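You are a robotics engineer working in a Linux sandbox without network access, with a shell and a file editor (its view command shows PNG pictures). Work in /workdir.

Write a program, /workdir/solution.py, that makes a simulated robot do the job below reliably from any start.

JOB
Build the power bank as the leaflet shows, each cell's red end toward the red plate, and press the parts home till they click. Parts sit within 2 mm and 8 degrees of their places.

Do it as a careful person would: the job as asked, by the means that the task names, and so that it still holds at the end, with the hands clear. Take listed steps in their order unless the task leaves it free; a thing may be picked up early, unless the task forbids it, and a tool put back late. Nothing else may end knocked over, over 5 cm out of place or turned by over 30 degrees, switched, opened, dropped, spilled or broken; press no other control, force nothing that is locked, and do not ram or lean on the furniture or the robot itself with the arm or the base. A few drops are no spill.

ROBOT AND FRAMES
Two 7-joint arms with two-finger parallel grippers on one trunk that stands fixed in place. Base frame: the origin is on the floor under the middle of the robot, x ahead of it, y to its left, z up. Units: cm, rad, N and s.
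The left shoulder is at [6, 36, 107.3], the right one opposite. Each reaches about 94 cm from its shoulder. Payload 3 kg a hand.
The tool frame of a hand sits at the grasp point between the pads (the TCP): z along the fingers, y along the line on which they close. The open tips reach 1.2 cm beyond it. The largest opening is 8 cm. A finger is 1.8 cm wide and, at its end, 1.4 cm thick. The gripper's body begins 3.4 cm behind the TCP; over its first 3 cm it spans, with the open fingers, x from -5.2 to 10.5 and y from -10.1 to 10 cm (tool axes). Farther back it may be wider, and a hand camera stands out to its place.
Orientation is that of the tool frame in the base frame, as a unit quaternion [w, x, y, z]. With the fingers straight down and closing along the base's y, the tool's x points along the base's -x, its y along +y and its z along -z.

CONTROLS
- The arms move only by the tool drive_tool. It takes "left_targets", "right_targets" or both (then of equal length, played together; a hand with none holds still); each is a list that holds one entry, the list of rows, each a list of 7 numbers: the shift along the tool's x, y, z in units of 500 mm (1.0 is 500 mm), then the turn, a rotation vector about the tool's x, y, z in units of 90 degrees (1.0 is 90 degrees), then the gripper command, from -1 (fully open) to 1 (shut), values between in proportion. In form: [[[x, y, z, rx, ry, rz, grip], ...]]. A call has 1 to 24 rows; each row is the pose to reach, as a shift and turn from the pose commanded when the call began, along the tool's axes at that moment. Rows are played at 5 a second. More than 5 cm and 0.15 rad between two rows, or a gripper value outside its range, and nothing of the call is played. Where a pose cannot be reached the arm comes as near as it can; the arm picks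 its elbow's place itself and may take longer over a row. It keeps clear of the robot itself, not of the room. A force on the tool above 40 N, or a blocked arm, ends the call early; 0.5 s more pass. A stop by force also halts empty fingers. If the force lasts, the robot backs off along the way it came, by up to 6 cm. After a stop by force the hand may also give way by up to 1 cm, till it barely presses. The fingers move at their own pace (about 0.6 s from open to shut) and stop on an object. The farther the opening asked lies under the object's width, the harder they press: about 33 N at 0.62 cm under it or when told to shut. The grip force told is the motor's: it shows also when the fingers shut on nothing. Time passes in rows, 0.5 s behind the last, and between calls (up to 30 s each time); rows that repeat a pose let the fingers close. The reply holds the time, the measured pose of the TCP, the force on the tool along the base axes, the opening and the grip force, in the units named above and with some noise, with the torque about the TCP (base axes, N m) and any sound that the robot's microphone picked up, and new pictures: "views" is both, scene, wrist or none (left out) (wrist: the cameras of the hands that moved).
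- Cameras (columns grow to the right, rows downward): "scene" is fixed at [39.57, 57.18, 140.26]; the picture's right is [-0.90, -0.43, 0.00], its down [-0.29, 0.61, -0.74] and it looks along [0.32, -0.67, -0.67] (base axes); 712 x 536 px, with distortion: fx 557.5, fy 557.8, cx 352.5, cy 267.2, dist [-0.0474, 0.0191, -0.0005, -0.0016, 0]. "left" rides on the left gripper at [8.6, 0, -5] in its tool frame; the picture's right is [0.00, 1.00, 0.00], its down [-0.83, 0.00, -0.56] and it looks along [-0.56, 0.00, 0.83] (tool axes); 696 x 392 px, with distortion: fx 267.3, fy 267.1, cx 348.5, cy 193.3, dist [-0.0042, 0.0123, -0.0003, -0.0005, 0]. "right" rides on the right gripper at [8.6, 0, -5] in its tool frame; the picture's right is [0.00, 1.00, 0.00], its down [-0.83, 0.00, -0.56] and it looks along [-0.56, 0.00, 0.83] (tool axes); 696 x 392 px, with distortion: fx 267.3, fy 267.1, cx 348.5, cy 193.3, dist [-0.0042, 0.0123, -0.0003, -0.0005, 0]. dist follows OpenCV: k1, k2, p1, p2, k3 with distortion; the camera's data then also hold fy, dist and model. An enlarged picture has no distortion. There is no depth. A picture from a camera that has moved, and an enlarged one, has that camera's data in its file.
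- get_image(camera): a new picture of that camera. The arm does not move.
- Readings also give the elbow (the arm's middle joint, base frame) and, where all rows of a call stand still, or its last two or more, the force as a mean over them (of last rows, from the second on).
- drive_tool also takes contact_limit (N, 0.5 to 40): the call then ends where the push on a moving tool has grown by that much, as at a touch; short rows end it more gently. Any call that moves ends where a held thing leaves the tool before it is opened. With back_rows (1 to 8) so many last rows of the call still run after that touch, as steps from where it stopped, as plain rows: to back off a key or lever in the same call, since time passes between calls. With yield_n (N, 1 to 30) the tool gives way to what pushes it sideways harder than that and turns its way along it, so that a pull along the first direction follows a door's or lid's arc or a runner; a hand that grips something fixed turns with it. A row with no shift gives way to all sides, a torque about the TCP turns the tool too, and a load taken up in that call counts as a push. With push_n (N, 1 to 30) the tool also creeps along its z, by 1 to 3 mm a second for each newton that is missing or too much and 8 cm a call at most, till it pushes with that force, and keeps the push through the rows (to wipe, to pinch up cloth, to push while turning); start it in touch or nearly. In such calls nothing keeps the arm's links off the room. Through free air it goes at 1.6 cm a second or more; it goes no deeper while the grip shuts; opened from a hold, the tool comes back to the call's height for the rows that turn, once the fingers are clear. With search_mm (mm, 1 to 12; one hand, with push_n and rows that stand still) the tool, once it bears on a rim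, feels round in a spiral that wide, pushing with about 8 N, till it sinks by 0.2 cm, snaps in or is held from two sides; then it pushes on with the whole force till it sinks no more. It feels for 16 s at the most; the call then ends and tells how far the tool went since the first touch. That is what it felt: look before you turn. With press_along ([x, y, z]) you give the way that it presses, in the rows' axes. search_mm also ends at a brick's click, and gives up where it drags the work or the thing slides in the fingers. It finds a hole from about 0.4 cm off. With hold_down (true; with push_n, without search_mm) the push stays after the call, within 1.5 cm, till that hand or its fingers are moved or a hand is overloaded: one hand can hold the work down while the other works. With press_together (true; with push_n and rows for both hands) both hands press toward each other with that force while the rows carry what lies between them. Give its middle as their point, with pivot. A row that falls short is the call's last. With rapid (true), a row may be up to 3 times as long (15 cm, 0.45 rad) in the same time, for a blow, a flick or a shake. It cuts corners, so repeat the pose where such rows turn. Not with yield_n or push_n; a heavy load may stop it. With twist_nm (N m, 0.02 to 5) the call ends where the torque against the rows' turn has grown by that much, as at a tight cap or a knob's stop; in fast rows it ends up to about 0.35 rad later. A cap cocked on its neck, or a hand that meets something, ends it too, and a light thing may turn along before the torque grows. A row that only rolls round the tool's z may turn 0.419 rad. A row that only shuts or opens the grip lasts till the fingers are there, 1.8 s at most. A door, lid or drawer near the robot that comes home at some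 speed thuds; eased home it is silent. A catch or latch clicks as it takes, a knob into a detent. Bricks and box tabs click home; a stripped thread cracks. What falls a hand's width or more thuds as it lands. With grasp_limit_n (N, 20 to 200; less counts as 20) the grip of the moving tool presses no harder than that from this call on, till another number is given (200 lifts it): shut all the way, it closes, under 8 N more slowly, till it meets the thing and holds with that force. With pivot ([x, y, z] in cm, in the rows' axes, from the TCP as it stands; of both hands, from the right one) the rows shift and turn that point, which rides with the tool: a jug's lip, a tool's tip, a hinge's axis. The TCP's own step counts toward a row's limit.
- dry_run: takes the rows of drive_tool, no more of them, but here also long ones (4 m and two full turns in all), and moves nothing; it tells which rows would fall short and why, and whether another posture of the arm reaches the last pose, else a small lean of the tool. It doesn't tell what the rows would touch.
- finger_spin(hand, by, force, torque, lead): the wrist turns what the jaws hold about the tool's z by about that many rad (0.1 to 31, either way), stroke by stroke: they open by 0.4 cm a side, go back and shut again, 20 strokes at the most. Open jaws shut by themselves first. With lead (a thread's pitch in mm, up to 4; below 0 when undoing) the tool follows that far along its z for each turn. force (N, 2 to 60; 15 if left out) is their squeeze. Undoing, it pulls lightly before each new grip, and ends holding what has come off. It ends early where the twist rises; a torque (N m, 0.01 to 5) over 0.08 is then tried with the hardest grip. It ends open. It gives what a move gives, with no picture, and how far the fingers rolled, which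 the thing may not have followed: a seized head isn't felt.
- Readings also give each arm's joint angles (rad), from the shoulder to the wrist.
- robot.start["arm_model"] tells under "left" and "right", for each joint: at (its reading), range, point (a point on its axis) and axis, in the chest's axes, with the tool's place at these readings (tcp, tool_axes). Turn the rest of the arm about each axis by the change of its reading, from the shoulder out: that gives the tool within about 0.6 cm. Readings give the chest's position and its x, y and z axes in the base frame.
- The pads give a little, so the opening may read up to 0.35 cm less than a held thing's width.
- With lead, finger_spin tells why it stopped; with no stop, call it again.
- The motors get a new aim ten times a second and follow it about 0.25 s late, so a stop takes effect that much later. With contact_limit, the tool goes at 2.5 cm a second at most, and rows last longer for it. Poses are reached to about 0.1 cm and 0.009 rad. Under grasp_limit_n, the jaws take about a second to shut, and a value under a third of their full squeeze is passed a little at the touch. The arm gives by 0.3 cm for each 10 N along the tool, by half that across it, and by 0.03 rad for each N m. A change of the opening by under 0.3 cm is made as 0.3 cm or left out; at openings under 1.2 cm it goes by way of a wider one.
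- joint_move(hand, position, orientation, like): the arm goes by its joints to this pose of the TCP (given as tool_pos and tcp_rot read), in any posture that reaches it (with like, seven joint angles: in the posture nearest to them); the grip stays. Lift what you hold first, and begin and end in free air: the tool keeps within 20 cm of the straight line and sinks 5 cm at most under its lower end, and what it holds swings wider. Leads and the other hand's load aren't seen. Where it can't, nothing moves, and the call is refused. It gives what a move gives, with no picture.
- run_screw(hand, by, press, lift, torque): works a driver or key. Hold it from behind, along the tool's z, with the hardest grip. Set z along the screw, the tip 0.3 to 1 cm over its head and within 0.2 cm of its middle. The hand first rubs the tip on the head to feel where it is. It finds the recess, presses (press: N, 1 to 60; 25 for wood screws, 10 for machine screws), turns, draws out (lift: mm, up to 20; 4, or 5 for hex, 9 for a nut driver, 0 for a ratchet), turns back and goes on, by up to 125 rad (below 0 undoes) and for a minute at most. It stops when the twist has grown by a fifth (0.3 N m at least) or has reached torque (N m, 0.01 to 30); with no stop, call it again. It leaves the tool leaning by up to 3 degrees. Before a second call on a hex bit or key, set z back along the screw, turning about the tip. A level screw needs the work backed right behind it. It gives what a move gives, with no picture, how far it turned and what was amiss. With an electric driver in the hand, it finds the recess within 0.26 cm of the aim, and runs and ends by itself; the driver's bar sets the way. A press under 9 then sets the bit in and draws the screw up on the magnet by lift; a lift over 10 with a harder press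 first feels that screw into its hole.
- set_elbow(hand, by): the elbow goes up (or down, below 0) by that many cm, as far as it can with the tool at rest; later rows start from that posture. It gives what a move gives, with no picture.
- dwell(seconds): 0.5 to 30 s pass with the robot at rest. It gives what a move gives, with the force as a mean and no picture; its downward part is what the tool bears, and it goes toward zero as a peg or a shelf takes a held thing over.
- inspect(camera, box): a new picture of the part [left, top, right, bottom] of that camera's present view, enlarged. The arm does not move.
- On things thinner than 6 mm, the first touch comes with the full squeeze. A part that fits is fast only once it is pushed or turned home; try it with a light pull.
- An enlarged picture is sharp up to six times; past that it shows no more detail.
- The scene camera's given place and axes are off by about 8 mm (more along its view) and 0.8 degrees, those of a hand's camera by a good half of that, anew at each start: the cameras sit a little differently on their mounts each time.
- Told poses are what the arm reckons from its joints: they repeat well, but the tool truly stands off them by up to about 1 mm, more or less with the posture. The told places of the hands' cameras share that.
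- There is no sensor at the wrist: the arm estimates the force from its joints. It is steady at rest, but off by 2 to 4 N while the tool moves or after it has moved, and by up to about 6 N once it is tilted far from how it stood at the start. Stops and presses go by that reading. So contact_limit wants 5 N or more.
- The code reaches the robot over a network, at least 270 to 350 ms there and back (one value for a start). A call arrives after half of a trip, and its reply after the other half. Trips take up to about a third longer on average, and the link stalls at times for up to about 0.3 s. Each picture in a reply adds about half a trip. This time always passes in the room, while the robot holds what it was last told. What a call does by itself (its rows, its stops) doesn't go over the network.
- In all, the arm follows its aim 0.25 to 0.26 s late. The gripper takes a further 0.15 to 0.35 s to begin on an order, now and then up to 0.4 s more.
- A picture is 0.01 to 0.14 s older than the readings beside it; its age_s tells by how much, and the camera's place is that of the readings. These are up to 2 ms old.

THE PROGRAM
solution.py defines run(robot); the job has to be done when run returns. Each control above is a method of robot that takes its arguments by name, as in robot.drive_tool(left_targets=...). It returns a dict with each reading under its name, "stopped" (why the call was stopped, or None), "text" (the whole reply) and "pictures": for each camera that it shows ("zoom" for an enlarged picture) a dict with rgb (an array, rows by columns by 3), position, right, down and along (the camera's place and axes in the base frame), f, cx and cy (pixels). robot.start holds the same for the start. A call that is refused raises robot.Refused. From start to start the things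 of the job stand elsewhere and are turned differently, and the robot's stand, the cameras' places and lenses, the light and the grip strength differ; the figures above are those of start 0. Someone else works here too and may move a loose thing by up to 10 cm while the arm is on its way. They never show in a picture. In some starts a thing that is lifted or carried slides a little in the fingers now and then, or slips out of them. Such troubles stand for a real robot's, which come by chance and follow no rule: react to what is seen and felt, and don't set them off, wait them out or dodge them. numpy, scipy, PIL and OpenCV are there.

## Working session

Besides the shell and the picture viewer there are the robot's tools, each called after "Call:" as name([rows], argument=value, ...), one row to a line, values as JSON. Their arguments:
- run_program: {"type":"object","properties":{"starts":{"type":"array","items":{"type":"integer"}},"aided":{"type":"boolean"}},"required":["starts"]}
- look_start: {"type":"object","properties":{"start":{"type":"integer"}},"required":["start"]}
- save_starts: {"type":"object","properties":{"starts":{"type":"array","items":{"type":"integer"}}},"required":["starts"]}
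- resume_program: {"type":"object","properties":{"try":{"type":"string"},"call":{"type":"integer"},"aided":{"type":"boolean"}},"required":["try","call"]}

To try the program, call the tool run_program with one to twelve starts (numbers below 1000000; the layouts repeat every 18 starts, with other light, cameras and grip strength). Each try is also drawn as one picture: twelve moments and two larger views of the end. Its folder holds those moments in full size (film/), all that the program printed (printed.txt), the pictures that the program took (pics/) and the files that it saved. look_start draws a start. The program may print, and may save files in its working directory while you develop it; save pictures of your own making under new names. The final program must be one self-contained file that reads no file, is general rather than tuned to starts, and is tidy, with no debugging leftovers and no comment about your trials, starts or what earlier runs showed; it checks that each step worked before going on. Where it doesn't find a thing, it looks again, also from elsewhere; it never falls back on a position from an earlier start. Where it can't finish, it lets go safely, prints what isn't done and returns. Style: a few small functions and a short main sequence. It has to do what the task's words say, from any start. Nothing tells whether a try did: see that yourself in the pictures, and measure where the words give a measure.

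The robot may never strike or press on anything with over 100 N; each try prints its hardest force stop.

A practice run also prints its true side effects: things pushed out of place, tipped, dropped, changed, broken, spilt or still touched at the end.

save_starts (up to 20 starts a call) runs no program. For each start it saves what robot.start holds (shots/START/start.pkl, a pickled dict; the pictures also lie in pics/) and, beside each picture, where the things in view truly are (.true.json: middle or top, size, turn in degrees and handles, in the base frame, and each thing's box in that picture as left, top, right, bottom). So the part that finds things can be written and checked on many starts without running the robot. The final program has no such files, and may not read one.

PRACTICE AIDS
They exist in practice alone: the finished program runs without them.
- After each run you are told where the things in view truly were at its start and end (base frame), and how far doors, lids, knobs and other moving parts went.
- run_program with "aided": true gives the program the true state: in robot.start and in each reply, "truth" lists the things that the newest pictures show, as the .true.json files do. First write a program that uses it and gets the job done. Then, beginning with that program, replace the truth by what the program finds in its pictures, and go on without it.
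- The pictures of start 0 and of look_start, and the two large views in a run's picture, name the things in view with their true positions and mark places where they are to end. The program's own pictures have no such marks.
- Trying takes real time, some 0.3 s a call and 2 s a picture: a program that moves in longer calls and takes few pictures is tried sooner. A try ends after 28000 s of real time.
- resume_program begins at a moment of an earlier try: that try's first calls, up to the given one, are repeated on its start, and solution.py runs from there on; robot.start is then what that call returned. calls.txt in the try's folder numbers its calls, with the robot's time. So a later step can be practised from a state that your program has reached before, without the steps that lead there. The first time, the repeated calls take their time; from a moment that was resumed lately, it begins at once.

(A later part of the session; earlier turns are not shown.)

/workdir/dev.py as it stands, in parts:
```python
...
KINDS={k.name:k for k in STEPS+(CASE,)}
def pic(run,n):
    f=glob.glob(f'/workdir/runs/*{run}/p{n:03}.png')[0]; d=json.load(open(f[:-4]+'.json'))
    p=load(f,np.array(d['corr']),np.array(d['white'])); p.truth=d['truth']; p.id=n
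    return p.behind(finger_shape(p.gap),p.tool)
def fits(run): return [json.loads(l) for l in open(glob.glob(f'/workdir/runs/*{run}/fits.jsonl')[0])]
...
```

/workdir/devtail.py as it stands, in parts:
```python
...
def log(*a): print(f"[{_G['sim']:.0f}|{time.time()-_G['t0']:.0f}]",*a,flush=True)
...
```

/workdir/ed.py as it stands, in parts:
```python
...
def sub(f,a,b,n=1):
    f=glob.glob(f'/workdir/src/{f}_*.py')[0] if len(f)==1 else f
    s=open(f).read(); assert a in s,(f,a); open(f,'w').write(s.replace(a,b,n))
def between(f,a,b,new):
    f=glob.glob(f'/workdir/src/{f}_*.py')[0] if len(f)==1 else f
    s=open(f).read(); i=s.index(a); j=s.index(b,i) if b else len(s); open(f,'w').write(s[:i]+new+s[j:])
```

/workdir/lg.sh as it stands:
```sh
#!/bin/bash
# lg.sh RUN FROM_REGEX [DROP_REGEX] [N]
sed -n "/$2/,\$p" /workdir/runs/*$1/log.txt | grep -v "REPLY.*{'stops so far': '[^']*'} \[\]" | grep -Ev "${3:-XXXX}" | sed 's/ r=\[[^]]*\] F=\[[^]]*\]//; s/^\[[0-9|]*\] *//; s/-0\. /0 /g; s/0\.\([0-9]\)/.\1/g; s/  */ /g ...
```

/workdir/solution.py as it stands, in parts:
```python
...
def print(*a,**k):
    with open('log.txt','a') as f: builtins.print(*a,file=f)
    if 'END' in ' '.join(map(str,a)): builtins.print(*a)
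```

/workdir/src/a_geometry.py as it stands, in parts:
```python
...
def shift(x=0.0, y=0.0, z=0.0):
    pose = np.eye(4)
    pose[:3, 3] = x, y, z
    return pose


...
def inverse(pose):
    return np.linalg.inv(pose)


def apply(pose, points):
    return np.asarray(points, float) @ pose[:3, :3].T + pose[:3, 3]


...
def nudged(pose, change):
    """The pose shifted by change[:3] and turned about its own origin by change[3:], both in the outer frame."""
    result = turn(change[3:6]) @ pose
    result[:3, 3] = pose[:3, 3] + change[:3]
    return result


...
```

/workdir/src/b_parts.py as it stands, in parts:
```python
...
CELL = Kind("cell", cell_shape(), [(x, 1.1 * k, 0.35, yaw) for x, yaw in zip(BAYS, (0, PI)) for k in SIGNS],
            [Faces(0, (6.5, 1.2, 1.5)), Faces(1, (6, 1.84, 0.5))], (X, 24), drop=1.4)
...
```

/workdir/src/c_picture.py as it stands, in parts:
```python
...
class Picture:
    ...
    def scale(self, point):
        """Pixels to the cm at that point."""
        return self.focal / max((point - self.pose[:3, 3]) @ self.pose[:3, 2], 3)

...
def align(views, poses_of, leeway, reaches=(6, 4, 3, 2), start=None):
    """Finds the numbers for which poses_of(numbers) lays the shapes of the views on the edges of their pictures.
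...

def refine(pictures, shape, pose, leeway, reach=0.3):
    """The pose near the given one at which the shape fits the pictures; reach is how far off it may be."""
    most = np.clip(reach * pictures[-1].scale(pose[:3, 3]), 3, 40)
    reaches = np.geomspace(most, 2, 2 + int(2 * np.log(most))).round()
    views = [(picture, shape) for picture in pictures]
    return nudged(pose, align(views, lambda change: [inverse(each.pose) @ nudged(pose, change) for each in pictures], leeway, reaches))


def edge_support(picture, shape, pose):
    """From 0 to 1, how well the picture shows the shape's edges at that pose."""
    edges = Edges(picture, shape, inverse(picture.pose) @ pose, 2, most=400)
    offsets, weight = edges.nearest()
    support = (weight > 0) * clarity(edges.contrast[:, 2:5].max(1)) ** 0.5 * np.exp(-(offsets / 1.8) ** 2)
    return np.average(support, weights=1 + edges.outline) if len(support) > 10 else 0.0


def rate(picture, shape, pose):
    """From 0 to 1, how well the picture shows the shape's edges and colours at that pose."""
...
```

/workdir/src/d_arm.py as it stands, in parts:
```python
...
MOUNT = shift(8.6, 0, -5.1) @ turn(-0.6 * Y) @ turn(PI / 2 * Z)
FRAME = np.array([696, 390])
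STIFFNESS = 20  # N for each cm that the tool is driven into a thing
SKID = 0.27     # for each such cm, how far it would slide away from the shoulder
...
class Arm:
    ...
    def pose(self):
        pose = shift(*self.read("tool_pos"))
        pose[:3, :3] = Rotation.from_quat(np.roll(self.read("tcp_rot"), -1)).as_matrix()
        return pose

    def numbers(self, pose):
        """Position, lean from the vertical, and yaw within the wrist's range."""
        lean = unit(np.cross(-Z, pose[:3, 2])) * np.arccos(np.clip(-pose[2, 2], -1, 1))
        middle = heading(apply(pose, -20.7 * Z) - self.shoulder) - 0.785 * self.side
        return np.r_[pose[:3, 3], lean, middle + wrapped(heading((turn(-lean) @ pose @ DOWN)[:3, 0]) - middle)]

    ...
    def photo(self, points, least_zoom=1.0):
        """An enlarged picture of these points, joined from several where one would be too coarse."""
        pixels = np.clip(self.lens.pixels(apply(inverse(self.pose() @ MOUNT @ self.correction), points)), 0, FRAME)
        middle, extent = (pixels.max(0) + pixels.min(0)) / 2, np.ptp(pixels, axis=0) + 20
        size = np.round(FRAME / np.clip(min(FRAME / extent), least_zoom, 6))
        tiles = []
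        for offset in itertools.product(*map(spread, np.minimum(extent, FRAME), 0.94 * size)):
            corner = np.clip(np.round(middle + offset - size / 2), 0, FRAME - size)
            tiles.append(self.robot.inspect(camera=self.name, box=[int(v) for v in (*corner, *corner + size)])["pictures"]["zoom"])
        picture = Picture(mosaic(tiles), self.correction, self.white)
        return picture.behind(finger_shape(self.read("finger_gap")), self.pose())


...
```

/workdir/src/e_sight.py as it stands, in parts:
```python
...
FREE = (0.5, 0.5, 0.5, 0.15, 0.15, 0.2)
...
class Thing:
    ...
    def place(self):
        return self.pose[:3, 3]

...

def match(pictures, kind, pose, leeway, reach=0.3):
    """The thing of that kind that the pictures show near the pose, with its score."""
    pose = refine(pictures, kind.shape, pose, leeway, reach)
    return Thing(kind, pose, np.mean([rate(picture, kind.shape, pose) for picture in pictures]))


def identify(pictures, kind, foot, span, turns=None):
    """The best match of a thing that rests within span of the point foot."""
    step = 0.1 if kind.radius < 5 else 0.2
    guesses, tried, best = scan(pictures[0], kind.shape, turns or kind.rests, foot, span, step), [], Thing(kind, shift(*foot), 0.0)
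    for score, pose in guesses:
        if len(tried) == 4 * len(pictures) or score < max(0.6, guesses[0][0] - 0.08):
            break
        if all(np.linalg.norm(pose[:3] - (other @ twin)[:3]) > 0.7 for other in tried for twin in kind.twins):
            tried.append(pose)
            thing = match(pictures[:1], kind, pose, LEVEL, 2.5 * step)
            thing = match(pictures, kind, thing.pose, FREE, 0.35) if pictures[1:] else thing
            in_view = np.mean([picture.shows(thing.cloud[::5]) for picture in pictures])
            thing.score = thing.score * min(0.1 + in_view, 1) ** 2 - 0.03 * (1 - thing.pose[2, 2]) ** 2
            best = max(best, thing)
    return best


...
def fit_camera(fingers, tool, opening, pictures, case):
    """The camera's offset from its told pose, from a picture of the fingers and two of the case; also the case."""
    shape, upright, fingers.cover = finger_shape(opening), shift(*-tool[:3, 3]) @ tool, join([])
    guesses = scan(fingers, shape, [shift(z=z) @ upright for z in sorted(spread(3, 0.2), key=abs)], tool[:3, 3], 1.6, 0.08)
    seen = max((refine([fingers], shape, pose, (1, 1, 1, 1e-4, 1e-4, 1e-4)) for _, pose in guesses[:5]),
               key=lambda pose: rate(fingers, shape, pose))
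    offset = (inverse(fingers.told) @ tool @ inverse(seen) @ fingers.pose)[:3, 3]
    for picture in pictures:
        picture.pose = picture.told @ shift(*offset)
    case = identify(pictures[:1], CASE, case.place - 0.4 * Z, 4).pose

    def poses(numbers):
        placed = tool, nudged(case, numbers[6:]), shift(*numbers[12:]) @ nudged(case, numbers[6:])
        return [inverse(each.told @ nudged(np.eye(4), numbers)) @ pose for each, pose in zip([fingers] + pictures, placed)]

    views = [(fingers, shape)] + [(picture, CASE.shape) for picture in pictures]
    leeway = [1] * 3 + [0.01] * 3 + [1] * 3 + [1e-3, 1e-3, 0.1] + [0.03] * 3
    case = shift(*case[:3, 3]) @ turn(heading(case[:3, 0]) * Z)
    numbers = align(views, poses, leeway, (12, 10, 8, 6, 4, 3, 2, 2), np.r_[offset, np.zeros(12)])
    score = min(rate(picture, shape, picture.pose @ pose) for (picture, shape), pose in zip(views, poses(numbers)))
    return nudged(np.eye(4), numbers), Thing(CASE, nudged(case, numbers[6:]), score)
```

```bash
cd /workdir && ./lg.sh 16_start41 "PART switch" "sight_held|find_case" 110
```

```text
PART switch 12 call 450
examine(.72) up=[.01 1. 0] switch p[99, 100] s=.70 dw=[.08 .02 -.08] r=[.2 3.1 .2] true_err=[.03 .02 -.07]
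plan switch at [76.13 3.12 73.83] none (.0s)
plan switch at [76.13 3.12 73.83] left cost=28.5 w=1.61 g=[.03 1.04 0] pitch=[-15. -15.] drop=.0 goal=[45.25 -1. 73.95] up=.00 (.5s)
pick switch p[101] s=.80 dw=[.02 .01 .01] r=[0 0 0.] true_err=[.05 .03 -.06]
feel pick #460 from [.01 -.02 1.82] end [-.04 .03 0.] gap=2.21
feel lower #465 from [0 -.07 1.43] end [-.01 .01 .09] gap=1.49
examine(.70) up=[-.01 1. .01] switch p[102, 103] s=.81 dw=[.05 .22 -.22] r=[-.6 -.2 -.8] true_err=[0. .02 -.12]
plan switch at [45.3 -.78 73.78] none (.0s)
plan switch at [45.3 -.78 73.78] left cost=8.4 w=1 g=[0. 1.26 .18] pitch=[-29. 45.] drop=.2 goal=[46.5 9. 74.35] up=.97 (.4s)
pick switch p[104] s=.44 dw=[.19 -.02 .02] r=[0 .7 0.] true_err=[.19 0. -.11]
feel pick #475 from [-.03 .08 1.72] end [.01 -.11 .06] gap=1.58
feel lower #481 from [-.04 -.03 1.47] end [-.02 .02 .04] gap=.92
examine(.81) up=[.01 1. .03] switch p[105, 106] s=.88 dw=[.06 -1.83 -.8] r=[-.5 -14.9 -111.4] true_err=[-.04 -.03 -.09]
plan switch at [46.56 7.17 73.81] none (.0s)
plan switch at [46.56 7.17 73.81] left cost=7.5 w=1 g=[0 1.15 .52] pitch=[43. -30.] drop=.0 goal=[46.5 9. 74.35] up=.97 (.3s)
pick switch p[107] s=.80 dw=[.01 .06 0.] r=[0. .1 0.] true_err=[-.03 .03 -.09]
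feel pick #492 from [.07 .01 1.79] end [-.02 .03 .04] gap=1.65
feel lower #497 from [.01 -.03 1.54] end [.01 0 .04] gap=.92
examine(.88) up=[0. 0 1.] switch p[108, 109] s=.75 dw=[-.11 .33 -.31] r=[-15.1 -.1 .4] true_err=[-.01 -.07 -.1]
plan switch at [46.39 9.33 74.1] left cost=2.1 w=1 g=[0 0 .96] pitch=[0 -0.] drop=.0 goal=[61.22 -3.71 74.8] up=1.00 (.3s)
pick switch p[110] s=.77 dw=[.02 -.05 0.] r=[0. 0. .3] true_err=[.01 -.12 -.1]
feel pick #507 from [-.01 -.09 1.82] end [.01 .04 .03] gap=1.58
track case p[111] s=.75 dw=[0 .04 .02] r=[0. -.1 .3] true_err=[.01 0. -.04]
track case p[112] s=.65 dw=[0 .04 .03] r=[0. 0 -.3] true_err=[0. .04 -.01]
feel lower #516 from [-.01 -.03 .41] end [.03 .04 .02] gap=.92
feel press_home #520 from [-.05 .02 1.52] end [.02 .01 -.04] gap=.0
feel press_home #521 from [.02 .01 1.16] end [.1 -.03 .83] gap=.0
REPLY 522 None {'heard': 'snap'} []
press #523 F=[6.3, 1.8] moved [-.13 -.01 -.02]
track case p[113, 114] s=.60 dw=[.05 .03 -.03] r=[0. .1 -.1] true_err=[-.04 -.03 -.04]
seated switch p[113, 114] s=.76 dw=[0 -.03 .01] r=[1.3 .8 -2.1] true_err=[.04 -.03 -.07]
PART meter 13 call 528
examine(.90) up=[-1. .01 -.08] meter p[115, 116] s=.76 dw=[.11 0. -.18] r=[-.9 4.6 .8] true_err=[-.01 -.03 -.14]
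plan meter at [59.89 -8.53 73.96] none (.0s)
plan meter at [59.89 -8.53 73.96] right cost=8.0 w=2.2 g=[-1.2 0 .5] pitch=[-27. 45.] drop=.0 goal=[45.25 -1. 74.43] up=.92 (.4s)
pick meter p[117] s=.29 dw=[-.12 .15 .01] r=[1.4 0 .1] true_err=[-.13 .12 -.13]
Trying again: the meter is not where it was
SURVEY p 121 level 73.45 case [62.08 2.98 73.85] lid .88@46,-16 | meter .85@60,-9 | window .66@73,-12 | button .84@74,-17 .52@75,42
PART meter 13 call 561
examine(.85) up=[-1. .02 -.05] meter p[122, 123] s=.75 dw=[.06 0. -.13] r=[-1. 2.8 1.3] true_err=[-.04 0 -.09]
plan meter at [59.86 -8.5 74.01] none (.0s)
plan meter at [59.86 -8.5 74.01] right cost=7.5 w=2.2 g=[-1.45 0 .49] pitch=[-33. 45.] drop=.0 goal=[53.75 0. 74.39] up=.97 (.3s)
pick meter p[124] s=.31 dw=[-.06 .08 .01] r=[.2 0 0.] true_err=[-.1 .08 -.08]
Trying again: the meter is not where it was
SURVEY p 128 level 73.45 case [62.18 3.05 73.85] lid .86@46,-16 | meter .92@60,-9 | window .67@73,-12 | button .78@74,-17 .39@75,41
PART meter 13 call 592
examine(.92) up=[-1. .01 -.05] meter p[129, 130] s=.78 dw=[.1 .08 -.03] r=[.2 2.9 .8] true_err=[.01 .02 -.02]
plan meter at [59.91 -8.48 74.08] none (.0s)
plan meter at [59.91 -8.48 74.08] right cost=6.6 w=2.2 g=[-1.32 0 .42] pitch=[-33. 45.] drop=.0 goal=[46. 6. 74.39] up=.97 (.3s)
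pick meter p[131] s=.34 dw=[-.09 .07 0.] r=[.7 0 0.] true_err=[-.09 .09 -.02]
Trying again: the meter is not where it was
SURVEY p 135 level 73.45 case [62.08 2.94 73.85] lid .88@46,-16 | meter .94@60,-9 | window .71@73,-12 | button .86@74,-17 .47@75,41
PART meter 13 call 623
examine(.94) up=[-1. .02 -.04] meter p[136, 137] s=.79 dw=[.13 -.01 -.11] r=[-.7 2.5 1.2] true_err=[-.03 -.01 -.05]
plan meter at [59.87 -8.51 74.05] none (.0s)
plan meter at [59.87 -8.51 74.05] right cost=7.3 w=2.2 g=[-1.45 0 .49] pitch=[-33. 45.] drop=.0 goal=[53.75 0. 74.39] up=.97 (.3s)
pick meter p[138] s=.36 dw=[.02 .09 .01] r=[-.3 0. 0] true_err=[-.01 .07 -.04]
feel pick #631 from [.1 .01 1.78] end [-.07 -.03 .04] gap=2.74
feel lower #636 from [-.03 -.06 1.58] end [-.03 .04 .01] gap=2.11
examine(.79) up=[.01 .03 1.] meter p[139, 140] s=.70 dw=[-.13 .32 -.3] r=[21.4 -5.6 -164.5] true_err=[.02 .02 -.06]
plan meter at [53.62 .32 74.14] right cost=5.1 w=1.3 g=[0 0 1.7] pitch=[2. 0.] drop=.4 goal=[63.06 -3.52 74.91] up=1.00 (2.0s)
pick meter p[141] s=.74 dw=[.06 0 .01] r=[0 0 -.1] true_err=[.07 .02 -.05]
feel pick #646 from [-.03 .03 1.87] end [.02 -.03 -.09] gap=1.85
track case p[142] s=.72 dw=[.09 .02 0] r=[0 0. -.2] true_err=[-.03 -.05 .05]
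track case p[143] s=.68 dw=[-.01 .02 0] r=[0 0. -0.] true_err=[-.04 -.03 .05]
feel lower #657 from [.06 -.02 .31] end [0. .02 -.05] gap=1.19
feel press_home #663 from [.05 0 1.55] end [-.04 .01 -.06] gap=.0
feel press_home #664 from [-.04 .01 1.14] end [.03 .09 .81] gap=.0
REPLY 667 None {'heard': 'snap'} []
press #668 F=[7.4, 15.5, 23.3, -.6] moved [-.12 -.08 -.05]
track case p[144, 145] s=.70 dw=[.01 -.03 -.01] r=[0. 0. .2] true_err=[-.04 -.06 .04]
seated meter p[144, 145] s=.73 dw=[-.01 0 -.01] r=[-.9 .6 1.3] true_err=[-.07 -.01 -.01]
PART lid 14 call 673
examine(.88) up=[0 .05 1.] lid p[146, 147] s=.80 dw=[.04 -.03 -.15] r=[2.3 -.1 .1] true_err=[-.07 0. -.09]
plan lid at [46.33 -16. 74.21] right cost=1.4 w=5 g=[0 0. .92] pitch=[0 -0.] drop=.0 goal=[62.16 2.94 75.16] up=1.00 (.1s)
pick lid p[148] s=.71 dw=[.03 .03 .03] r=[0 0. .1] true_err=[-.03 .03 -.06]
feel pick #681 from [.02 -.02 1.76] end [-.05 -.02 .04] gap=5.61
track case p[149] s=.00 dw=[0. 0. 0.] r=[0 0 -0.] true_err=[-.04 -.06 .04]
feel lower #687 from [.03 -.05 1.39] end [0 0. .08] gap=4.95
Trying again: the case is not where it was
SURVEY p 153 level 73.45 case [62.16 2.99 73.85] lid .80@46,-16 | window .61@73,-12 | button .88@74,-17 .48@75,41
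PART lid 14 call 713
examine(.80) up=[0 .03 1.] lid p[154, 155] s=.83 dw=[.03 -.04 -.12] r=[1.2 -.2 .2] true_err=[-.03 -.08 -.07]
plan lid at [46.37 -15.98 74.23] right cost=1.2 w=5 g=[0 0. .92] pitch=[0 0.] drop=.0 goal=[62.16 2.99 75.17] up=1.00 (.1s)
pick lid p[156] s=.84 dw=[0. .01 .03] r=[0 0 -.1] true_err=[-.02 -.07 -.03]
feel pick #721 from [.01 .02 1.81] end [-.01 -.02 -.02] gap=5.54
track case p[157] s=.00 dw=[0. 0. 0.] r=[0. 0. -0.] true_err=[-.04 -.01 .05]
feel lower #727 from [.05 -.03 1.43] end [.05 -.03 .08] gap=4.95
Trying again: the case is not where it was
SURVEY p 161 level 73.45 case [62.16 2.96 73.85] lid .88@46,-16 | window .66@73,-12 | button .86@74,-17 .45@75,41
PART lid 14 call 753
examine(.88) up=[0 .05 1.] lid p[162, 163] s=.78 dw=[.02 -.05 -.07] r=[.8 -.6 0.] true_err=[-.02 -.03 -.14]
plan lid at [46.38 -16.03 74.16] right cost=1.5 w=5 g=[0 0. 1.12] pitch=[0 0.] drop=.0 goal=[62.16 2.96 75.17] up=1.00 (.1s)
pick lid p[164] s=.69 dw=[0. .02 .03] r=[0 0. 0.] true_err=[-.02 0 -.11]
feel pick #761 from [-.01 -.03 1.75] end [-.03 -.02 0.] gap=5.61
track case p[165] s=.00 dw=[0. 0. 0.] r=[0. 0. 0.] true_err=[-.04 -.04 .05]
feel lower #767 from [-.02 -.06 1.58] end [-.03 0 .1] gap=4.95
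Trying again: the case is not where it was
SURVEY p 169 level 73.45 case [62.1 2.96 73.85] lid .88@46,-16 | window .66@73,-12 | button .78@74,-17 .43@84,44
PART lid 14 call 793
examine(.88) up=[0 .06 1.] lid p[170, 171] s=.77 dw=[.03 -.1 -.01] r=[1.4 -.7 .1] true_err=[-.03 -.11 -.13]
plan lid at [46.37 -16.01 74.17] right cost=1.6 w=5 g=[0 0. 1.12] pitch=[0 0.] drop=.0 goal=[62.1 2.96 75.17] up=1.00 (.1s)
pick lid p[172] s=.67 dw=[-.01 .04 .02] r=[0 0. 0.] true_err=[-.04 -.07 -.11]
feel pick #801 from [-.03 -.01 1.8] end [.01 .05 0.] gap=5.61
track case p[173] s=.00 dw=[0. 0. 0.] r=[0. 0. 0.] true_err=[-.1 -.04 .05]
feel lower #807 from [.05 -.01 1.71] end [-.01 -.06 .21] gap=4.92
feel lower #809 from [-.02 -.04 .23] end [-.02 -.06 .23] gap=4.92
feel lower #811 from [-.05 -.12 .22] end [.03 -.05 .2] gap=4.92
Trying again: the case is not where it was
```

```bash
cd /workdir && cat show.py dev.py && python3 show.py x0.75 c3 16_start41 117 104 149 138 148 146
```

```text
# show.py [r] [xSCALE] [cCOLS] RUN n n RUN n ...   (RUN like 13_start40; r = raw)
from dev import *
import sys
ims=[];raw=False;sc=1;cols=2
for a in sys.argv[1:]:
    if a=='r': raw=not raw
    elif a[0]=='x': sc=float(a[1:])
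    elif a[0]=='c': cols=int(a[1:])
    elif 'start' in a: run=a; F=fits(run)
    else:
        p=pic(run,int(a)); last={f['kind']:f for f in F if int(a) in f['pics']}
        im=draw(p,[] if raw else [(asm(f) if k=='case' else KINDS[k].shape,inverse(p.pose)@np.array(f['pose'])) for k,f in last.items()],sc,1.3)
        cv2.putText(im,run[-12:]+' '+a,(4,14),0,.45,(0,255,255),1); ims.append(im)
montage(ims,min(cols,len(ims)),'pics/p1.png')
import os
os.environ['OMP_NUM_THREADS']='1';os.environ['OPENBLAS_NUM_THREADS']='1'
import json,glob,os
for f in sorted(glob.glob('/workdir/src/[a-z]_*.py')): exec(open(f).read())
np.set_printoptions(precision=3,suppress=True,linewidth=170)
def load(path,corr=np.eye(4),white=1.):
    d=json.load(open(path[:-4]+'.json')); d['rgb']=cv2.imread(path)[:,:,::-1]
    p=Picture(d,corr,white); p.path=path; p.tool=np.array(d.get('tool',0)); p.gap=d.get('gap'); return p
def draw(pic,items,scale=1,gain=1.0):
    im=np.clip(255*(pic.rgb/255)**(1/gain),0,255).astype(np.uint8)[:,:,::-1].copy()
    im=cv2.resize(im,None,fx=scale,fy=scale,interpolation=cv2.INTER_CUBIC)
    for shape,T,*cover in items:
        e=Edges(pic,shape,T,2,most=3000)
        if not len(e.points): continue
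        o,w=e.nearest()
        for u,oo,ww in zip(e.pixels,o,w):
            c=(0,255,0) if ww>0 and abs(oo)<1 else ((0,255,255) if ww>0 else (255,0,255))
            q=np.round((u+.5)*scale-.5).astype(int); cv2.rectangle(im,tuple(q.tolist()),tuple((q+(scale>1)).tolist()),c,-1)
    return im
def montage(ims,cols,path):
    h=max(i.shape[0] for i in ims);w=max(i.shape[1] for i in ims)
    M=np.zeros((h*((len(ims)+cols-1)//cols),w*cols,3),np.uint8)
    for k,i in enumerate(ims): M[k//cols*h:k//cols*h+i.shape[0],k%cols*w:k%cols*w+i.shape[1]]=i
    cv2.imwrite(path,M)
KINDS={k.name:k for k in STEPS+(CASE,)}
def pic(run,n):
    f=glob.glob(f'/workdir/runs/*{run}/p{n:03}.png')[0]; d=json.load(open(f[:-4]+'.json'))
    p=load(f,np.array(d['corr']),np.array(d['white'])); p.truth=d['truth']; p.id=n
    return p.behind(finger_shape(p.gap),p.tool)
def fits(run): return [json.loads(l) for l in open(glob.glob(f'/workdir/runs/*{run}/fits.jsonl')[0])]
def asm(f): return CASE.shape+join(KINDS[k].shape.moved(np.array(s)) for k,s in f['fitted'])
```

View /workdir/pics/p1.png

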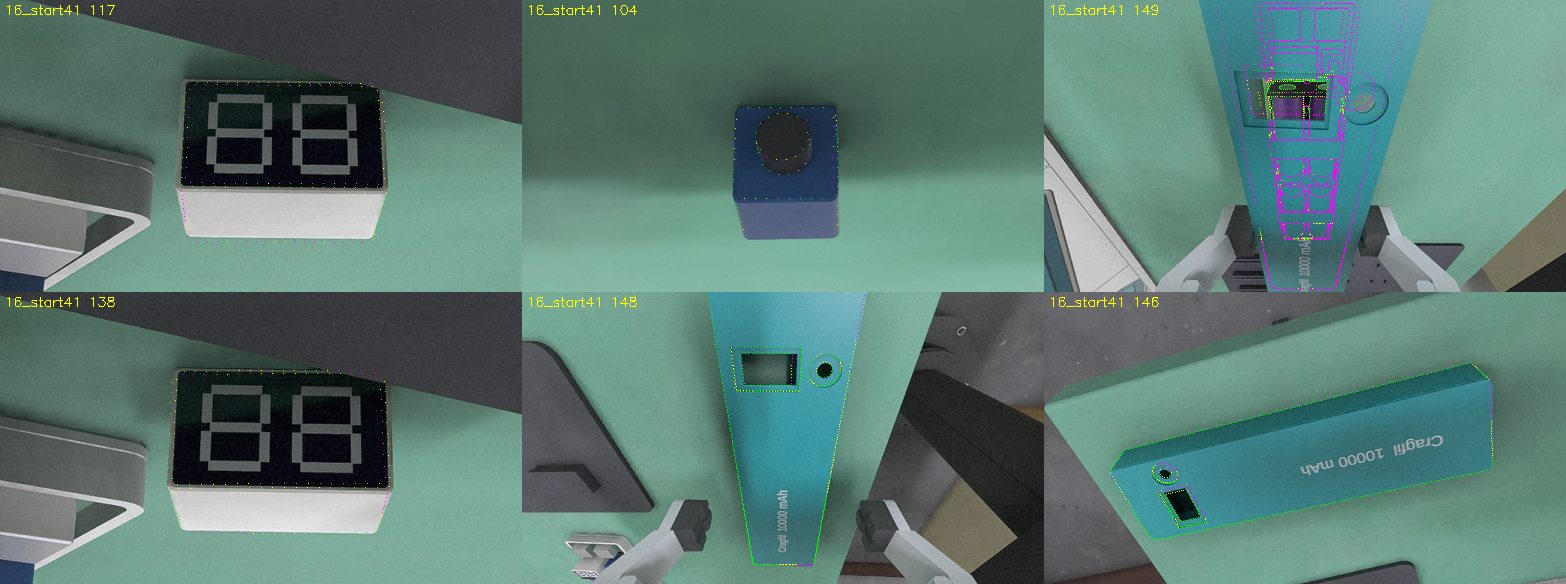

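```bash
cd /workdir && ./lg.sh 16_start43 "." "sight_held|find_case|feel pick" 45; echo; ./lg.sh 16_start48 "PART cell 6" "sight_held|find_case|feel pick" 45
```

```text
SURVEY p 14 level 74.79 case [6.43 -6.23 75.19] lid .89@45,-15 | cell .91@70,1 .90@56,25 .90@64,25 .81@48,15 | cradle .92@51,-1 .89@68,-6 .52@56,-21 | board .81@55,-23 .4
PART cradle 0 call 60
examine(.92) up=[-.01 0 1.] cradle p[15, 16] s=.73 dw=[-.02 -.12 -.24] r=[0 -.8 .2] true_err=[.05 -.05 -.12]
plan cradle at [51.25 -1.45 75.18] right cost=2.9 w=.28 g=[0 0. 1.09] pitch=[0. -0.] drop=.0 goal=[6.91 -1.03 75.53] up=1.00 (.5s)
pick cradle p[17] s=.71 dw=[.03 .06 .04] r=[0. 0 .1] true_err=[.08 .02 -.08]
track case p[18] s=.80 dw=[.12 .04 0.] r=[0. 0. -0.] true_err=[.06 -.09 .1]
track case p[19] s=.77 dw=[0. .02 -.01] r=[0. 0 .1] true_err=[.06 -.07 .09]
feel lower #79 from [-.02 .01 .88] end [.03 .01 -.02] gap=.2
feel press_home #83 from [-.01 -.02 1.54] end [.02 0 -.02] gap=.0
feel press_home #84 from [.02 0 1.18] end [0 .05 .67] gap=.0
press #87 F=[7.8, 13.1, 1.3] moved [-.04 -.04 0.]
track case p[20, 21] s=.25 dw=[0. 0. 0.] r=[0. 0 0.] true_err=[.06 .03 .09]
Trying again: the case is not where it was
SURVEY p 25 level 74.79 case [6.58 -6.17 75.19] lid .88@45,-15 | cell .93@64,25 .89@70,1 .83@57,25 .79@48,15 | cradle .91@68,-6 .73@61,-1 .48@56,-21 | board .85@55,-23 | 
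PART cradle 0 call 116
examine(.73) up=[-.01 -.01 1.] cradle p[26, 27] s=.61 dw=[.07 -.09 .17] r=[-.6 1.6 -.4] true_err=[.03 .03 -.17]
plan cradle at [61.03 -.97 75.33] right cost=3.4 w=.28 g=[0 0. 1.24] pitch=[1. -0.] drop=.0 goal=[61.06 -.96 75.53] up=1.00 (.5s)
pick cradle p[28] s=.45 dw=[.02 .03 .01] r=[0 0 .5] true_err=[.05 .06 -.16]
track case p[29] s=.79 dw=[.07 -.08 0] r=[0. 0 .3] true_err=[.05 -.05 .09]
track case p[30] s=.78 dw=[0. 0 -.01] r=[0. 0 .1] true_err=[.06 -.05 .08]
feel lower #134 from [0 .12 .81] end [0 -.09 -.05] gap=.16
feel press_home #138 from [.02 .04 1.52] end [0. .02 -.01] gap=.0
feel press_home #139 from [0. .02 1.19] end [-.01 .08 .68] gap=.0
press #143 F=[1.7, 12.1, 14.2, 2.4] moved [.02 -.04 0.]
track case p[31, 32] s=.38 dw=[0. 0. 0.] r=[0 0 -0.] true_err=[.06 -.05 .08]
Trying again: the case is not where it was
SURVEY p 36 level 74.79 case [6.69 -6.25 75.19] lid .90@45,-15 | cell .94@56,25 .93@70,1 .88@64,25 .80@48,15 | cradle .87@67,-6 .83@61,-1 .51@56,-21 | board .85@55,-23 | 
PART cradle 0 call 172
examine(.83) up=[.01 0. 1.] cradle p[37, 38] s=.64 dw=[.17 .15 -.1] r=[.5 -.5 .3] true_err=[.02 -.08 .03]
plan cradle at [61.12 -1.08 75.53] right cost=3.0 w=.28 g=[0 0. 1.09] pitch=[-1. -0.] drop=.0 goal=[61.13 -1.04 75.53] up=1.00 (.4s)
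pick cradle p[39] s=.77 dw=[0. .02 -.04] r=[0 0. -.1] true_err=[.03 -.07 0]
track case p[40] s=.78 dw=[.02 -.05 0] r=[0. 0 .1] true_err=[.11 -.1 .09]
track case p[41] s=.77 dw=[-.03 .02 0.] r=[0. 0. 0.] true_err=[.08 -.08 .09]
feel lower #190 from [-.05 -.02 .86] end [.02 .01 -.02] gap=.2
feel press_home #195 from [.04 -.04 1.48] end [.02 .01 .06] gap=.0
feel press_home #196 from [.02 .01 1.26] end [.09 .08 .66] gap=.0
press #199 F=[7.9, 13.1, 2.6] moved [-.08 -.09 .01]
track case p[42, 43] s=.34 dw=[0. 0. 0.] r=[0. 0. -0.] true_err=[-.02 -.08 .09]
Trying again: the case is not where it was
SURVEY p 47 level 74.79 case [6.7 -6.22 75.19] lid .89@45,-15 | cell .93@70,1 .91@56,25 .87@64,25 .81@48,15 | cradle .89@68,-6 .82@61,-1 .48@56,-22 | board .78@55,-23 .40
PART cradle 0 call 228
examine(.82) up=[.01 0 1.] cradle p[48, 49] s=.63 dw=[.16 .14 -.18] r=[-.8 -.3 0] true_err=[.08 -.03 .03]
plan cradle at [61.18 -1.13 75.53] right cost=3.0 w=.28 g=[0 0. 1.09] pitch=[-1. -0.] drop=.0 goal=[61.14 -1.02 75.53] up=1.00 (.4s)
pick cradle p[50] s=.78 dw=[-.02 .04 -.03] r=[0 0. -.1] true_err=[.05 .01 0]
track case p[51] s=.78 dw=[.08 -.11 -.01] r=[0. 0 -.3] true_err=[.09 -.03 .09]

PART cell 6 call 250
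examine(.89) up=[.06 .01 1.] cell p[57, 58] s=.63 dw=[-.04 -.13 .15] r=[.6 -3.4 -1.] true_err=[-.04 -.1 -.11]
plan cell at [48.46 18.1 74.39] left cost=6.2 w=6.5 g=[0 0 1.45] pitch=[-1. -0.] drop=.8 goal=[64.94 2.17 74.48] up=1.00 (3.8s)
pick cell p[59] s=.64 dw=[.02 0 0.] r=[-.1 0 -1.9] true_err=[-.02 -.11 -.1]
track case p[60] s=.77 dw=[-.02 -.01 -.01] r=[0 0. 0.] true_err=[-.01 .05 0]
track case p[61] s=.71 dw=[-.01 -.01 -.01] r=[0. 0. 0.] true_err=[-.02 .04 -.01]
feel lower #268 from [-.03 .01 1.22] end [-.01 -.03 -.02] gap=6.43
feel press_home #273 from [.01 .02 1.56] end [-.08 -.02 0] gap=.0
feel press_home #274 from [-.08 -.02 1.2] end [.07 -.03 .67] gap=.0
press #278 F=[7.9, 1.8, 14.1, 1.1] moved [-.1 .02 .02]
track case p[62, 63] s=.54 dw=[-.02 .08 .04] r=[0 0. .2] true_err=[-.03 .02 .03]
seated cell p[62, 63] s=.71 dw=[-.12 .03 .14] r=[-.1 .3 -.4] true_err=[-.15 .07 .24]
examine(.63) up=[0 0 1.] cell p[64, 65] s=.65 dw=[-.15 .1 .13] r=[-.2 .2 -.1] true_err=[-.14 .06 .2]
plan cell at [64.76 2.26 74.6] none (1.5s)
plan cell at [64.76 2.26 74.6] none (1.4s)
Trying again: there is no room to take the cell
SURVEY p 69 level 73.18 case [63.62 -3.02 73.58] lid .89@48,-19 | cell .96@64,31 .86@60,16 .51@65,3 | board .87@61,-24 | clamp .94@73,-2 .93@58,-16 | meter .76@59,9 .50@7
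PART cell 6 call 310
examine(.51) up=[.02 0. 1.] cell p[70, 71] s=.69 dw=[.17 -.27 .23] r=[.3 -2. -.3] true_err=[-.03 .04 -.06]
plan cell at [64.87 2.24 74.34] none (1.7s)
plan cell at [64.87 2.24 74.34] none (1.4s)
Trying again: there is no room to take the cell
SURVEY p 75 level 73.18 case [63.6 -3.01 73.58] lid .77@48,-19 | cell .93@64,31 .86@60,16 .48@65,2 | board .87@61,-24 | clamp .92@58,-16 .86@73,-2 | meter .81@59,9 .50@77
PART cell 6 call 338
examine(.48) up=[.01 0. 1.] cell p[76, 77] s=.65 dw=[-2.04 -.27 .2] r=[.2 -1.2 .5] true_err=[-.02 0. -.09]
plan cell at [62.68 2.2 74.31] none (1.7s)
plan cell at [62.68 2.2 74.31] none (1.4s)
Trying again: there is no room to take the cell
SURVEY p 81 level 73.18 case [63.64 -3.04 73.58] lid .80@48,-19 | cell .90@64,31 .84@60,16 .58@65,2 | board .87@61,-24 .38@50,-17 | clamp .98@58,-16 .89@73,-2 | meter .78
PART cell 6 call 366
examine(.58) up=[.01 0. 1.] cell p[82, 83] s=.64 dw=[.14 -.19 .1] r=[.2 -1. .2] true_err=[-.03 .03 -.12]
plan cell at [64.87 2.23 74.28] none (1.6s)
plan cell at [64.87 2.23 74.28] none (1.4s)
Trying again: there is no room to take the cell
SURVEY p 87 level 73.18 case [63.64 -3.06 73.58] lid .84@48,-19 | cell .90@64,31 .85@60,16 .61@65,2 | board .83@61,-24 | clamp .94@73,-2 .87@58,-16 | meter .81@59,10 .51@
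PART cell 6 call 394
examine(.61) up=[0. 0 1.] cell p[88, 89] s=.66 dw=[.18 -.25 .19] r=[-.2 -.9 -.1] true_err=[0 0 -.13]
plan cell at [64.9 2.2 74.27] none (1.6s)
plan cell at [64.9 2.2 74.27] none (1.4s)
Trying again: there is no room to take the cell
SURVEY p 93 level 73.18 case [63.64 -3.04 73.58] lid .78@48,-19 | cell .92@64,31 .86@60,16 .49@65,2 | board .89@61,-24 .38@62,-34 | clamp .94@58,-16 .91@73,-2 | meter .82
PART cell 6 call 422
examine(.49) up=[0. 0 1.] cell p[94, 95] s=.67 dw=[.14 -.21 .11] r=[-.1 -.9 -.1] true_err=[-.02 0 -.12]
plan cell at [64.88 2.2 74.28] none (1.6s)
plan cell at [64.88 2.2 74.28] none (1.4s)
```

```bash
cd /workdir && sed -i 's#s/0\\.\\(\[0-9\]\\)/.\\1/g#s/\\b0\\.\\([0-9]\\)/.\\1/g#' lg.sh && cat lg.sh | tail -1 && python3 show.py x0.75 c3 16_start43 20 21 19 16_start48 62 63 61
```

```text
sed -n "/$2/,\$p" /workdir/runs/*$1/log.txt | grep -v "REPLY.*{'stops so far': '[^']*'} \[\]" | grep -Ev "${3:-XXXX}" | sed 's/ r=\[[^]]*\] F=\[[^]]*\]//; s/^\[[0-9|]*\] *//; s/-0\. /0 /g; s/\b0\.\([0-9]\)/.\1/g; s/  */ /g; s/\[ /[/g; s/ \]/]/g' | cut -c1-170 | head -${4:-40}
```

View /workdir/pics/p1.png

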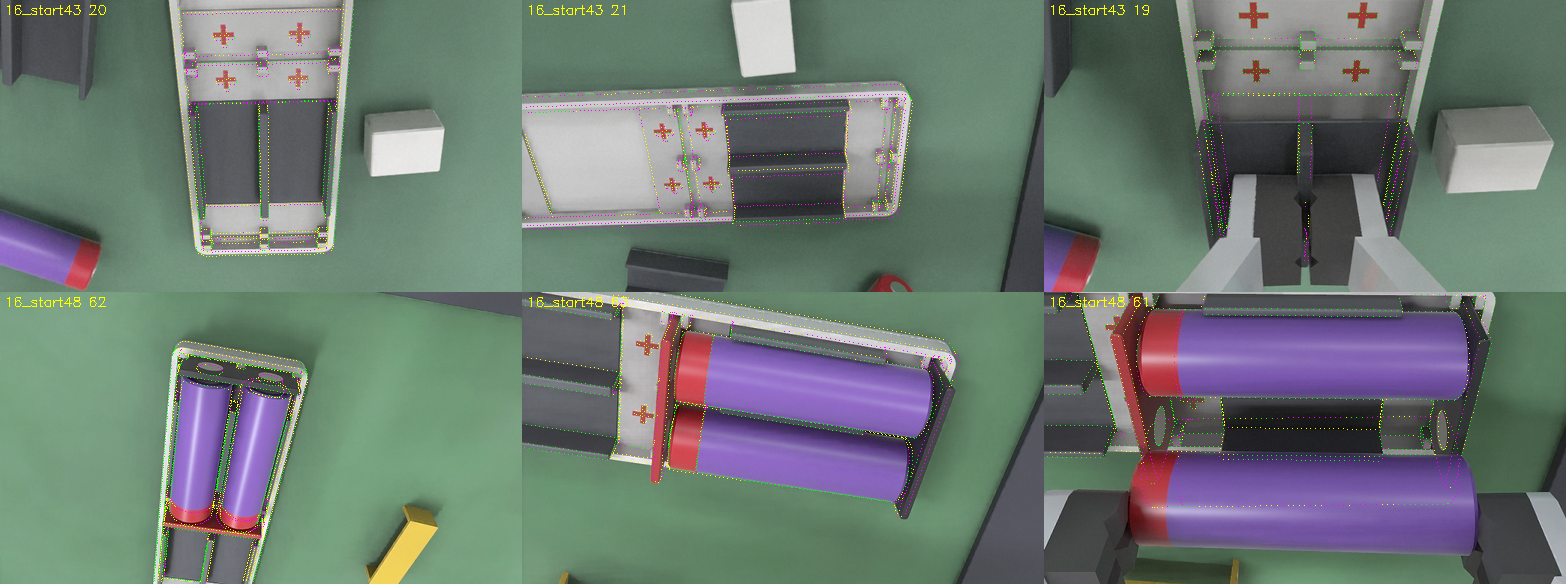

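```bash
cd /workdir && cat ed.py && cat > e1.py <<'E'
from ed import *
sub('d','''        size = np.round(FRAME / np.clip(min(FRAME / extent), least_zoom, 6))
''','''        finest = FINEST * np.median(local[:, 2]) / self.lens.focal
        size = np.round(FRAME / np.clip(min(*FRAME / extent, finest), least_zoom, 6))
''')
sub('d','''        pixels = np.clip(self.lens.pixels(apply(inverse(self.pose() @ MOUNT @ self.correction), points)), 0, FRAME)
''','''        local = apply(inverse(self.pose() @ MOUNT @ self.correction), points)
        pixels = np.clip(self.lens.pixels(local), 0, FRAME)
''')
sub('d','''STIFFNESS = 20 ''','''FINEST = 75     # pixels to the cm beyond which enlarging is of no use
STIFFNESS = 20 ''')
between('c','def refine(','def edge_support','''def refine(pictures, shape, pose, leeway, reach=0.3, slack=0.02):
    """The pose near the given one at which the shape fits each picture.

    reach is how far off it may be; slack is how far the pictures may disagree about its place.
    """
    def placed(numbers):
        offsets = np.reshape(np.r_[0, 0, 0, numbers[6:]], (-1, 3))
        return [shift(*offset) @ nudged(pose, numbers) for offset in offsets - offsets.mean(0)]

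    def in_cameras(numbers):
        return [inverse(picture.pose) @ each for picture, each in zip(pictures, placed(numbers))]

    most = np.clip(reach * pictures[-1].scale(pose[:3, 3]), 3, 40)
    reaches = np.geomspace(most, 2, 2 + int(2 * np.log(most))).round()
    views = [(picture, shape) for picture in pictures]
    return placed(align(views, in_cameras, [*leeway, *[slack] * 3 * len(views[1:])], reaches))


''')
between('e','def match(','def identify','''def match(pictures, kind, pose, leeway, reach=0.3, slack=0.02):
    """The thing of that kind that the pictures show near the pose, with its score."""
    poses = refine(pictures, kind.shape, pose, leeway, reach, slack)
    return Thing(kind, np.mean(poses, 0), np.mean([rate(picture, kind.shape, each) for picture, each in zip(pictures, poses)]))


''')
sub('e','(1, 1, 1, 1e-4, 1e-4, 1e-4)) for','(1, 1, 1, 1e-4, 1e-4, 1e-4))[0] for')
E
python3 e1.py; cat > t_ex.py <<'E'
from dev import *
import sys
# re-fit examine records with different slack
for slack in (1e-4,0.005,0.01,0.02,0.04):
    R=[]
    for run in ('16_start41','16_start48','16_start43'):
        for f in [f for f in fits(run) if f['tag'].startswith('examine')][:18]:
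            P=[pic(run,n) for n in f['pics']]; k=KINDS[f['kind']]
            t=match(P,k,np.array(f['pose']),FREE,0.3,slack)
            c=[np.array(u['centre']) for u in P[-1].truth if np.linalg.norm(np.array(u['centre'])-t.place)<1 and k.name.split()[0] in u['name']]
            if c: R.append([*(t.place-c[0]),np.degrees(np.arccos(abs(t.pose[2,:3]).max())) if k is not CELL else 0,t.score])
    R=np.array(R); print(slack,len(R),R.mean(0),R.std(0),abs(R).max(0),R[:,4].min())
E
python3 t_ex.py
```

```text
import glob
def sub(f,a,b,n=1):
    f=glob.glob(f'/workdir/src/{f}_*.py')[0] if len(f)==1 else f
    s=open(f).read(); assert a in s,(f,a); open(f,'w').write(s.replace(a,b,n))
def between(f,a,b,new):
    f=glob.glob(f'/workdir/src/{f}_*.py')[0] if len(f)==1 else f
    s=open(f).read(); i=s.index(a); j=s.index(b,i) if b else len(s); open(f,'w').write(s[:i]+new+s[j:])
0.0001 40 [-0.    -0.008 -0.063  1.173  0.72 ] [0.048 0.055 0.076 1.48  0.096] [0.139 0.116 0.205 5.477 0.931] 0.5646388472709568
0.005 40 [-0.    -0.008 -0.063  1.168  0.72 ] [0.048 0.055 0.076 1.479 0.097] [0.138 0.116 0.205 5.477 0.931] 0.564629594499549
0.01 40 [ 0.    -0.002 -0.074  1.17   0.719] [0.049 0.057 0.079 1.477 0.102] [0.139 0.116 0.222 5.477 0.931] 0.5572858994086262
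0.02 40 [-0.004  0.006 -0.093  1.168  0.722] [0.048 0.047 0.076 1.477 0.113] [0.14  0.116 0.229 5.479 0.933] 0.5361591131784489
0.04 40 [-0.016  0.003 -0.067  1.124  0.764] [0.035 0.05  0.053 1.468 0.095] [0.064 0.116 0.233 5.476 0.935] 0.5144148529220489
```

```bash
cd /workdir && cat > t_ex.py <<'E'
from dev import *
import sys
np.set_printoptions(precision=2)
for run,sl in (('16_start41',slice(0,22,2)),('16_start48',slice(4,9)),('16_start43',slice(0,3))):
    for f in [f for f in fits(run) if f['tag'].startswith('examine')][sl]:
        P=[pic(run,n) for n in f['pics']]; k=KINDS[f['kind']]; o=''
        for slack in (1e-4,0.03,0.06):
            t=match(P,k,np.array(f['pose']),FREE,0.3,slack)
            c=[np.array(u['centre']) for u in P[-1].truth if np.linalg.norm(np.array(u['centre'])-t.place)<1 and k.name.split()[0] in u['name']]
            o+=f" | {t.place-c[0]} {np.degrees(np.arccos(abs(t.pose[2,:3]).max())):.1f} {t.score:.2f}"
        print(k.name,f['pics'][0],round(P[0].scale(t.place)),o)
E
python3 t_ex.py; python3 show.py x0.75 c3 16_start41 115 116 16_start48 57 
```

```text
cradle 15 37  | [-0.02 -0.05  0.01] 0.5 0.86 | [-0.02 -0.05  0.02] 0.6 0.86 | [-0.04 -0.04  0.02] 0.4 0.87
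minus plate 29 42  | [-0.04  0.08 -0.12] 3.9 0.75 | [-0.04  0.08 -0.12] 3.9 0.75 | [-0.04  0.08 -0.11] 4.0 0.76
plus plate 43 43  | [-0.03  0.04 -0.07] 2.3 0.68 | [-0.03  0.04 -0.06] 2.3 0.69 | [-0.02  0.04 -0.05] 2.3 0.71
cell 57 48  | [-0.05 -0.02 -0.07] 1.1 0.93 | [-0.05 -0.02 -0.06] 1.1 0.93 | [-0.05 -0.02 -0.05] 1.1 0.94
cell 71 38  | [-0.02  0.04 -0.01] 1.0 0.88 | [-0.02  0.04 -0.  ] 0.7 0.89 | [-0.02  0.04  0.01] 0.5 0.89
clamp 85 49  | [ 0.02 -0.02 -0.08] 1.5 0.86 | [ 0.02 -0.01 -0.07] 1.3 0.87 | [ 0.01 -0.01 -0.06] 0.9 0.87
switch 99 68  | [ 0.03  0.02 -0.07] 0.4 0.73 | [ 0.02  0.03 -0.08] 0.4 0.84 | [ 0.03  0.03 -0.08] 0.3 0.85
switch 105 53  | [-0.04 -0.03 -0.09] 1.8 0.91 | [-0.05 -0.03 -0.09] 1.8 0.91 | [-0.05 -0.03 -0.09] 1.8 0.91
meter 115 47  | [-0.01 -0.03 -0.14] 5.3 0.78 | [-0.01 -0.03 -0.14] 5.2 0.79 | [-0.02 -0.02 -0.12] 4.9 0.81
meter 129 48  | [ 0.01  0.02 -0.02] 3.2 0.82 | [ 0.    0.02 -0.02] 3.2 0.83 | [-0.    0.01 -0.  ] 2.8 0.85
meter 139 51  | [ 0.02  0.02 -0.06] 2.1 0.70 | [ 0.01  0.01 -0.07] 0.9 0.73 | [ 0.01  0.01 -0.06] 1.1 0.74
plus plate 43 42  | [-0.06  0.12  0.01] 5.5 0.65 | [-0.06  0.12  0.01] 5.5 0.65 | [-0.06  0.11  0.  ] 5.5 0.65
cell 50 35  | [-0.02 -0.05 -0.12] 4.0 0.63 | [-0.04 -0.01 -0.01] 3.9 0.77 | [-0.02  0.    0.01] 4.0 0.87
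cell 57 35  | [-0.04 -0.1  -0.11] 3.6 0.62 | [-0.05 -0.02 -0.01] 0.4 0.87 | [-0.05 -0.02 -0.01] 0.4 0.89
cell 64 48  | [-0.14  0.06  0.2 ] 0.5 0.65 | [-0.06  0.06  0.06] 0.6 0.69 | [-0.06  0.06  0.04] 0.1 0.73
cell 70 51  | [-0.03  0.04 -0.06] 1.1 0.69 | [-0.04  0.05 -0.05] 0.7 0.71 | [-0.05  0.06 -0.03] 0.5 0.72
cradle 15 38  | [ 0.05 -0.05 -0.12] 0.4 0.73 | [ 0.05 -0.05 -0.09] 0.6 0.80 | [ 0.04 -0.05 -0.06] 1.0 0.82
cradle 26 39  | [ 0.03  0.03 -0.17] 1.2 0.61 | [ 0.01  0.01 -0.11] 0.6 0.69 | [-0.   -0.   -0.05] 0.7 0.78
cradle 37 39  | [ 0.02 -0.08  0.03] 0.8 0.64 | [-0.01 -0.03 -0.14] 0.7 0.66 | [-0.03 -0.05 -0.06] 0.9 0.75
```

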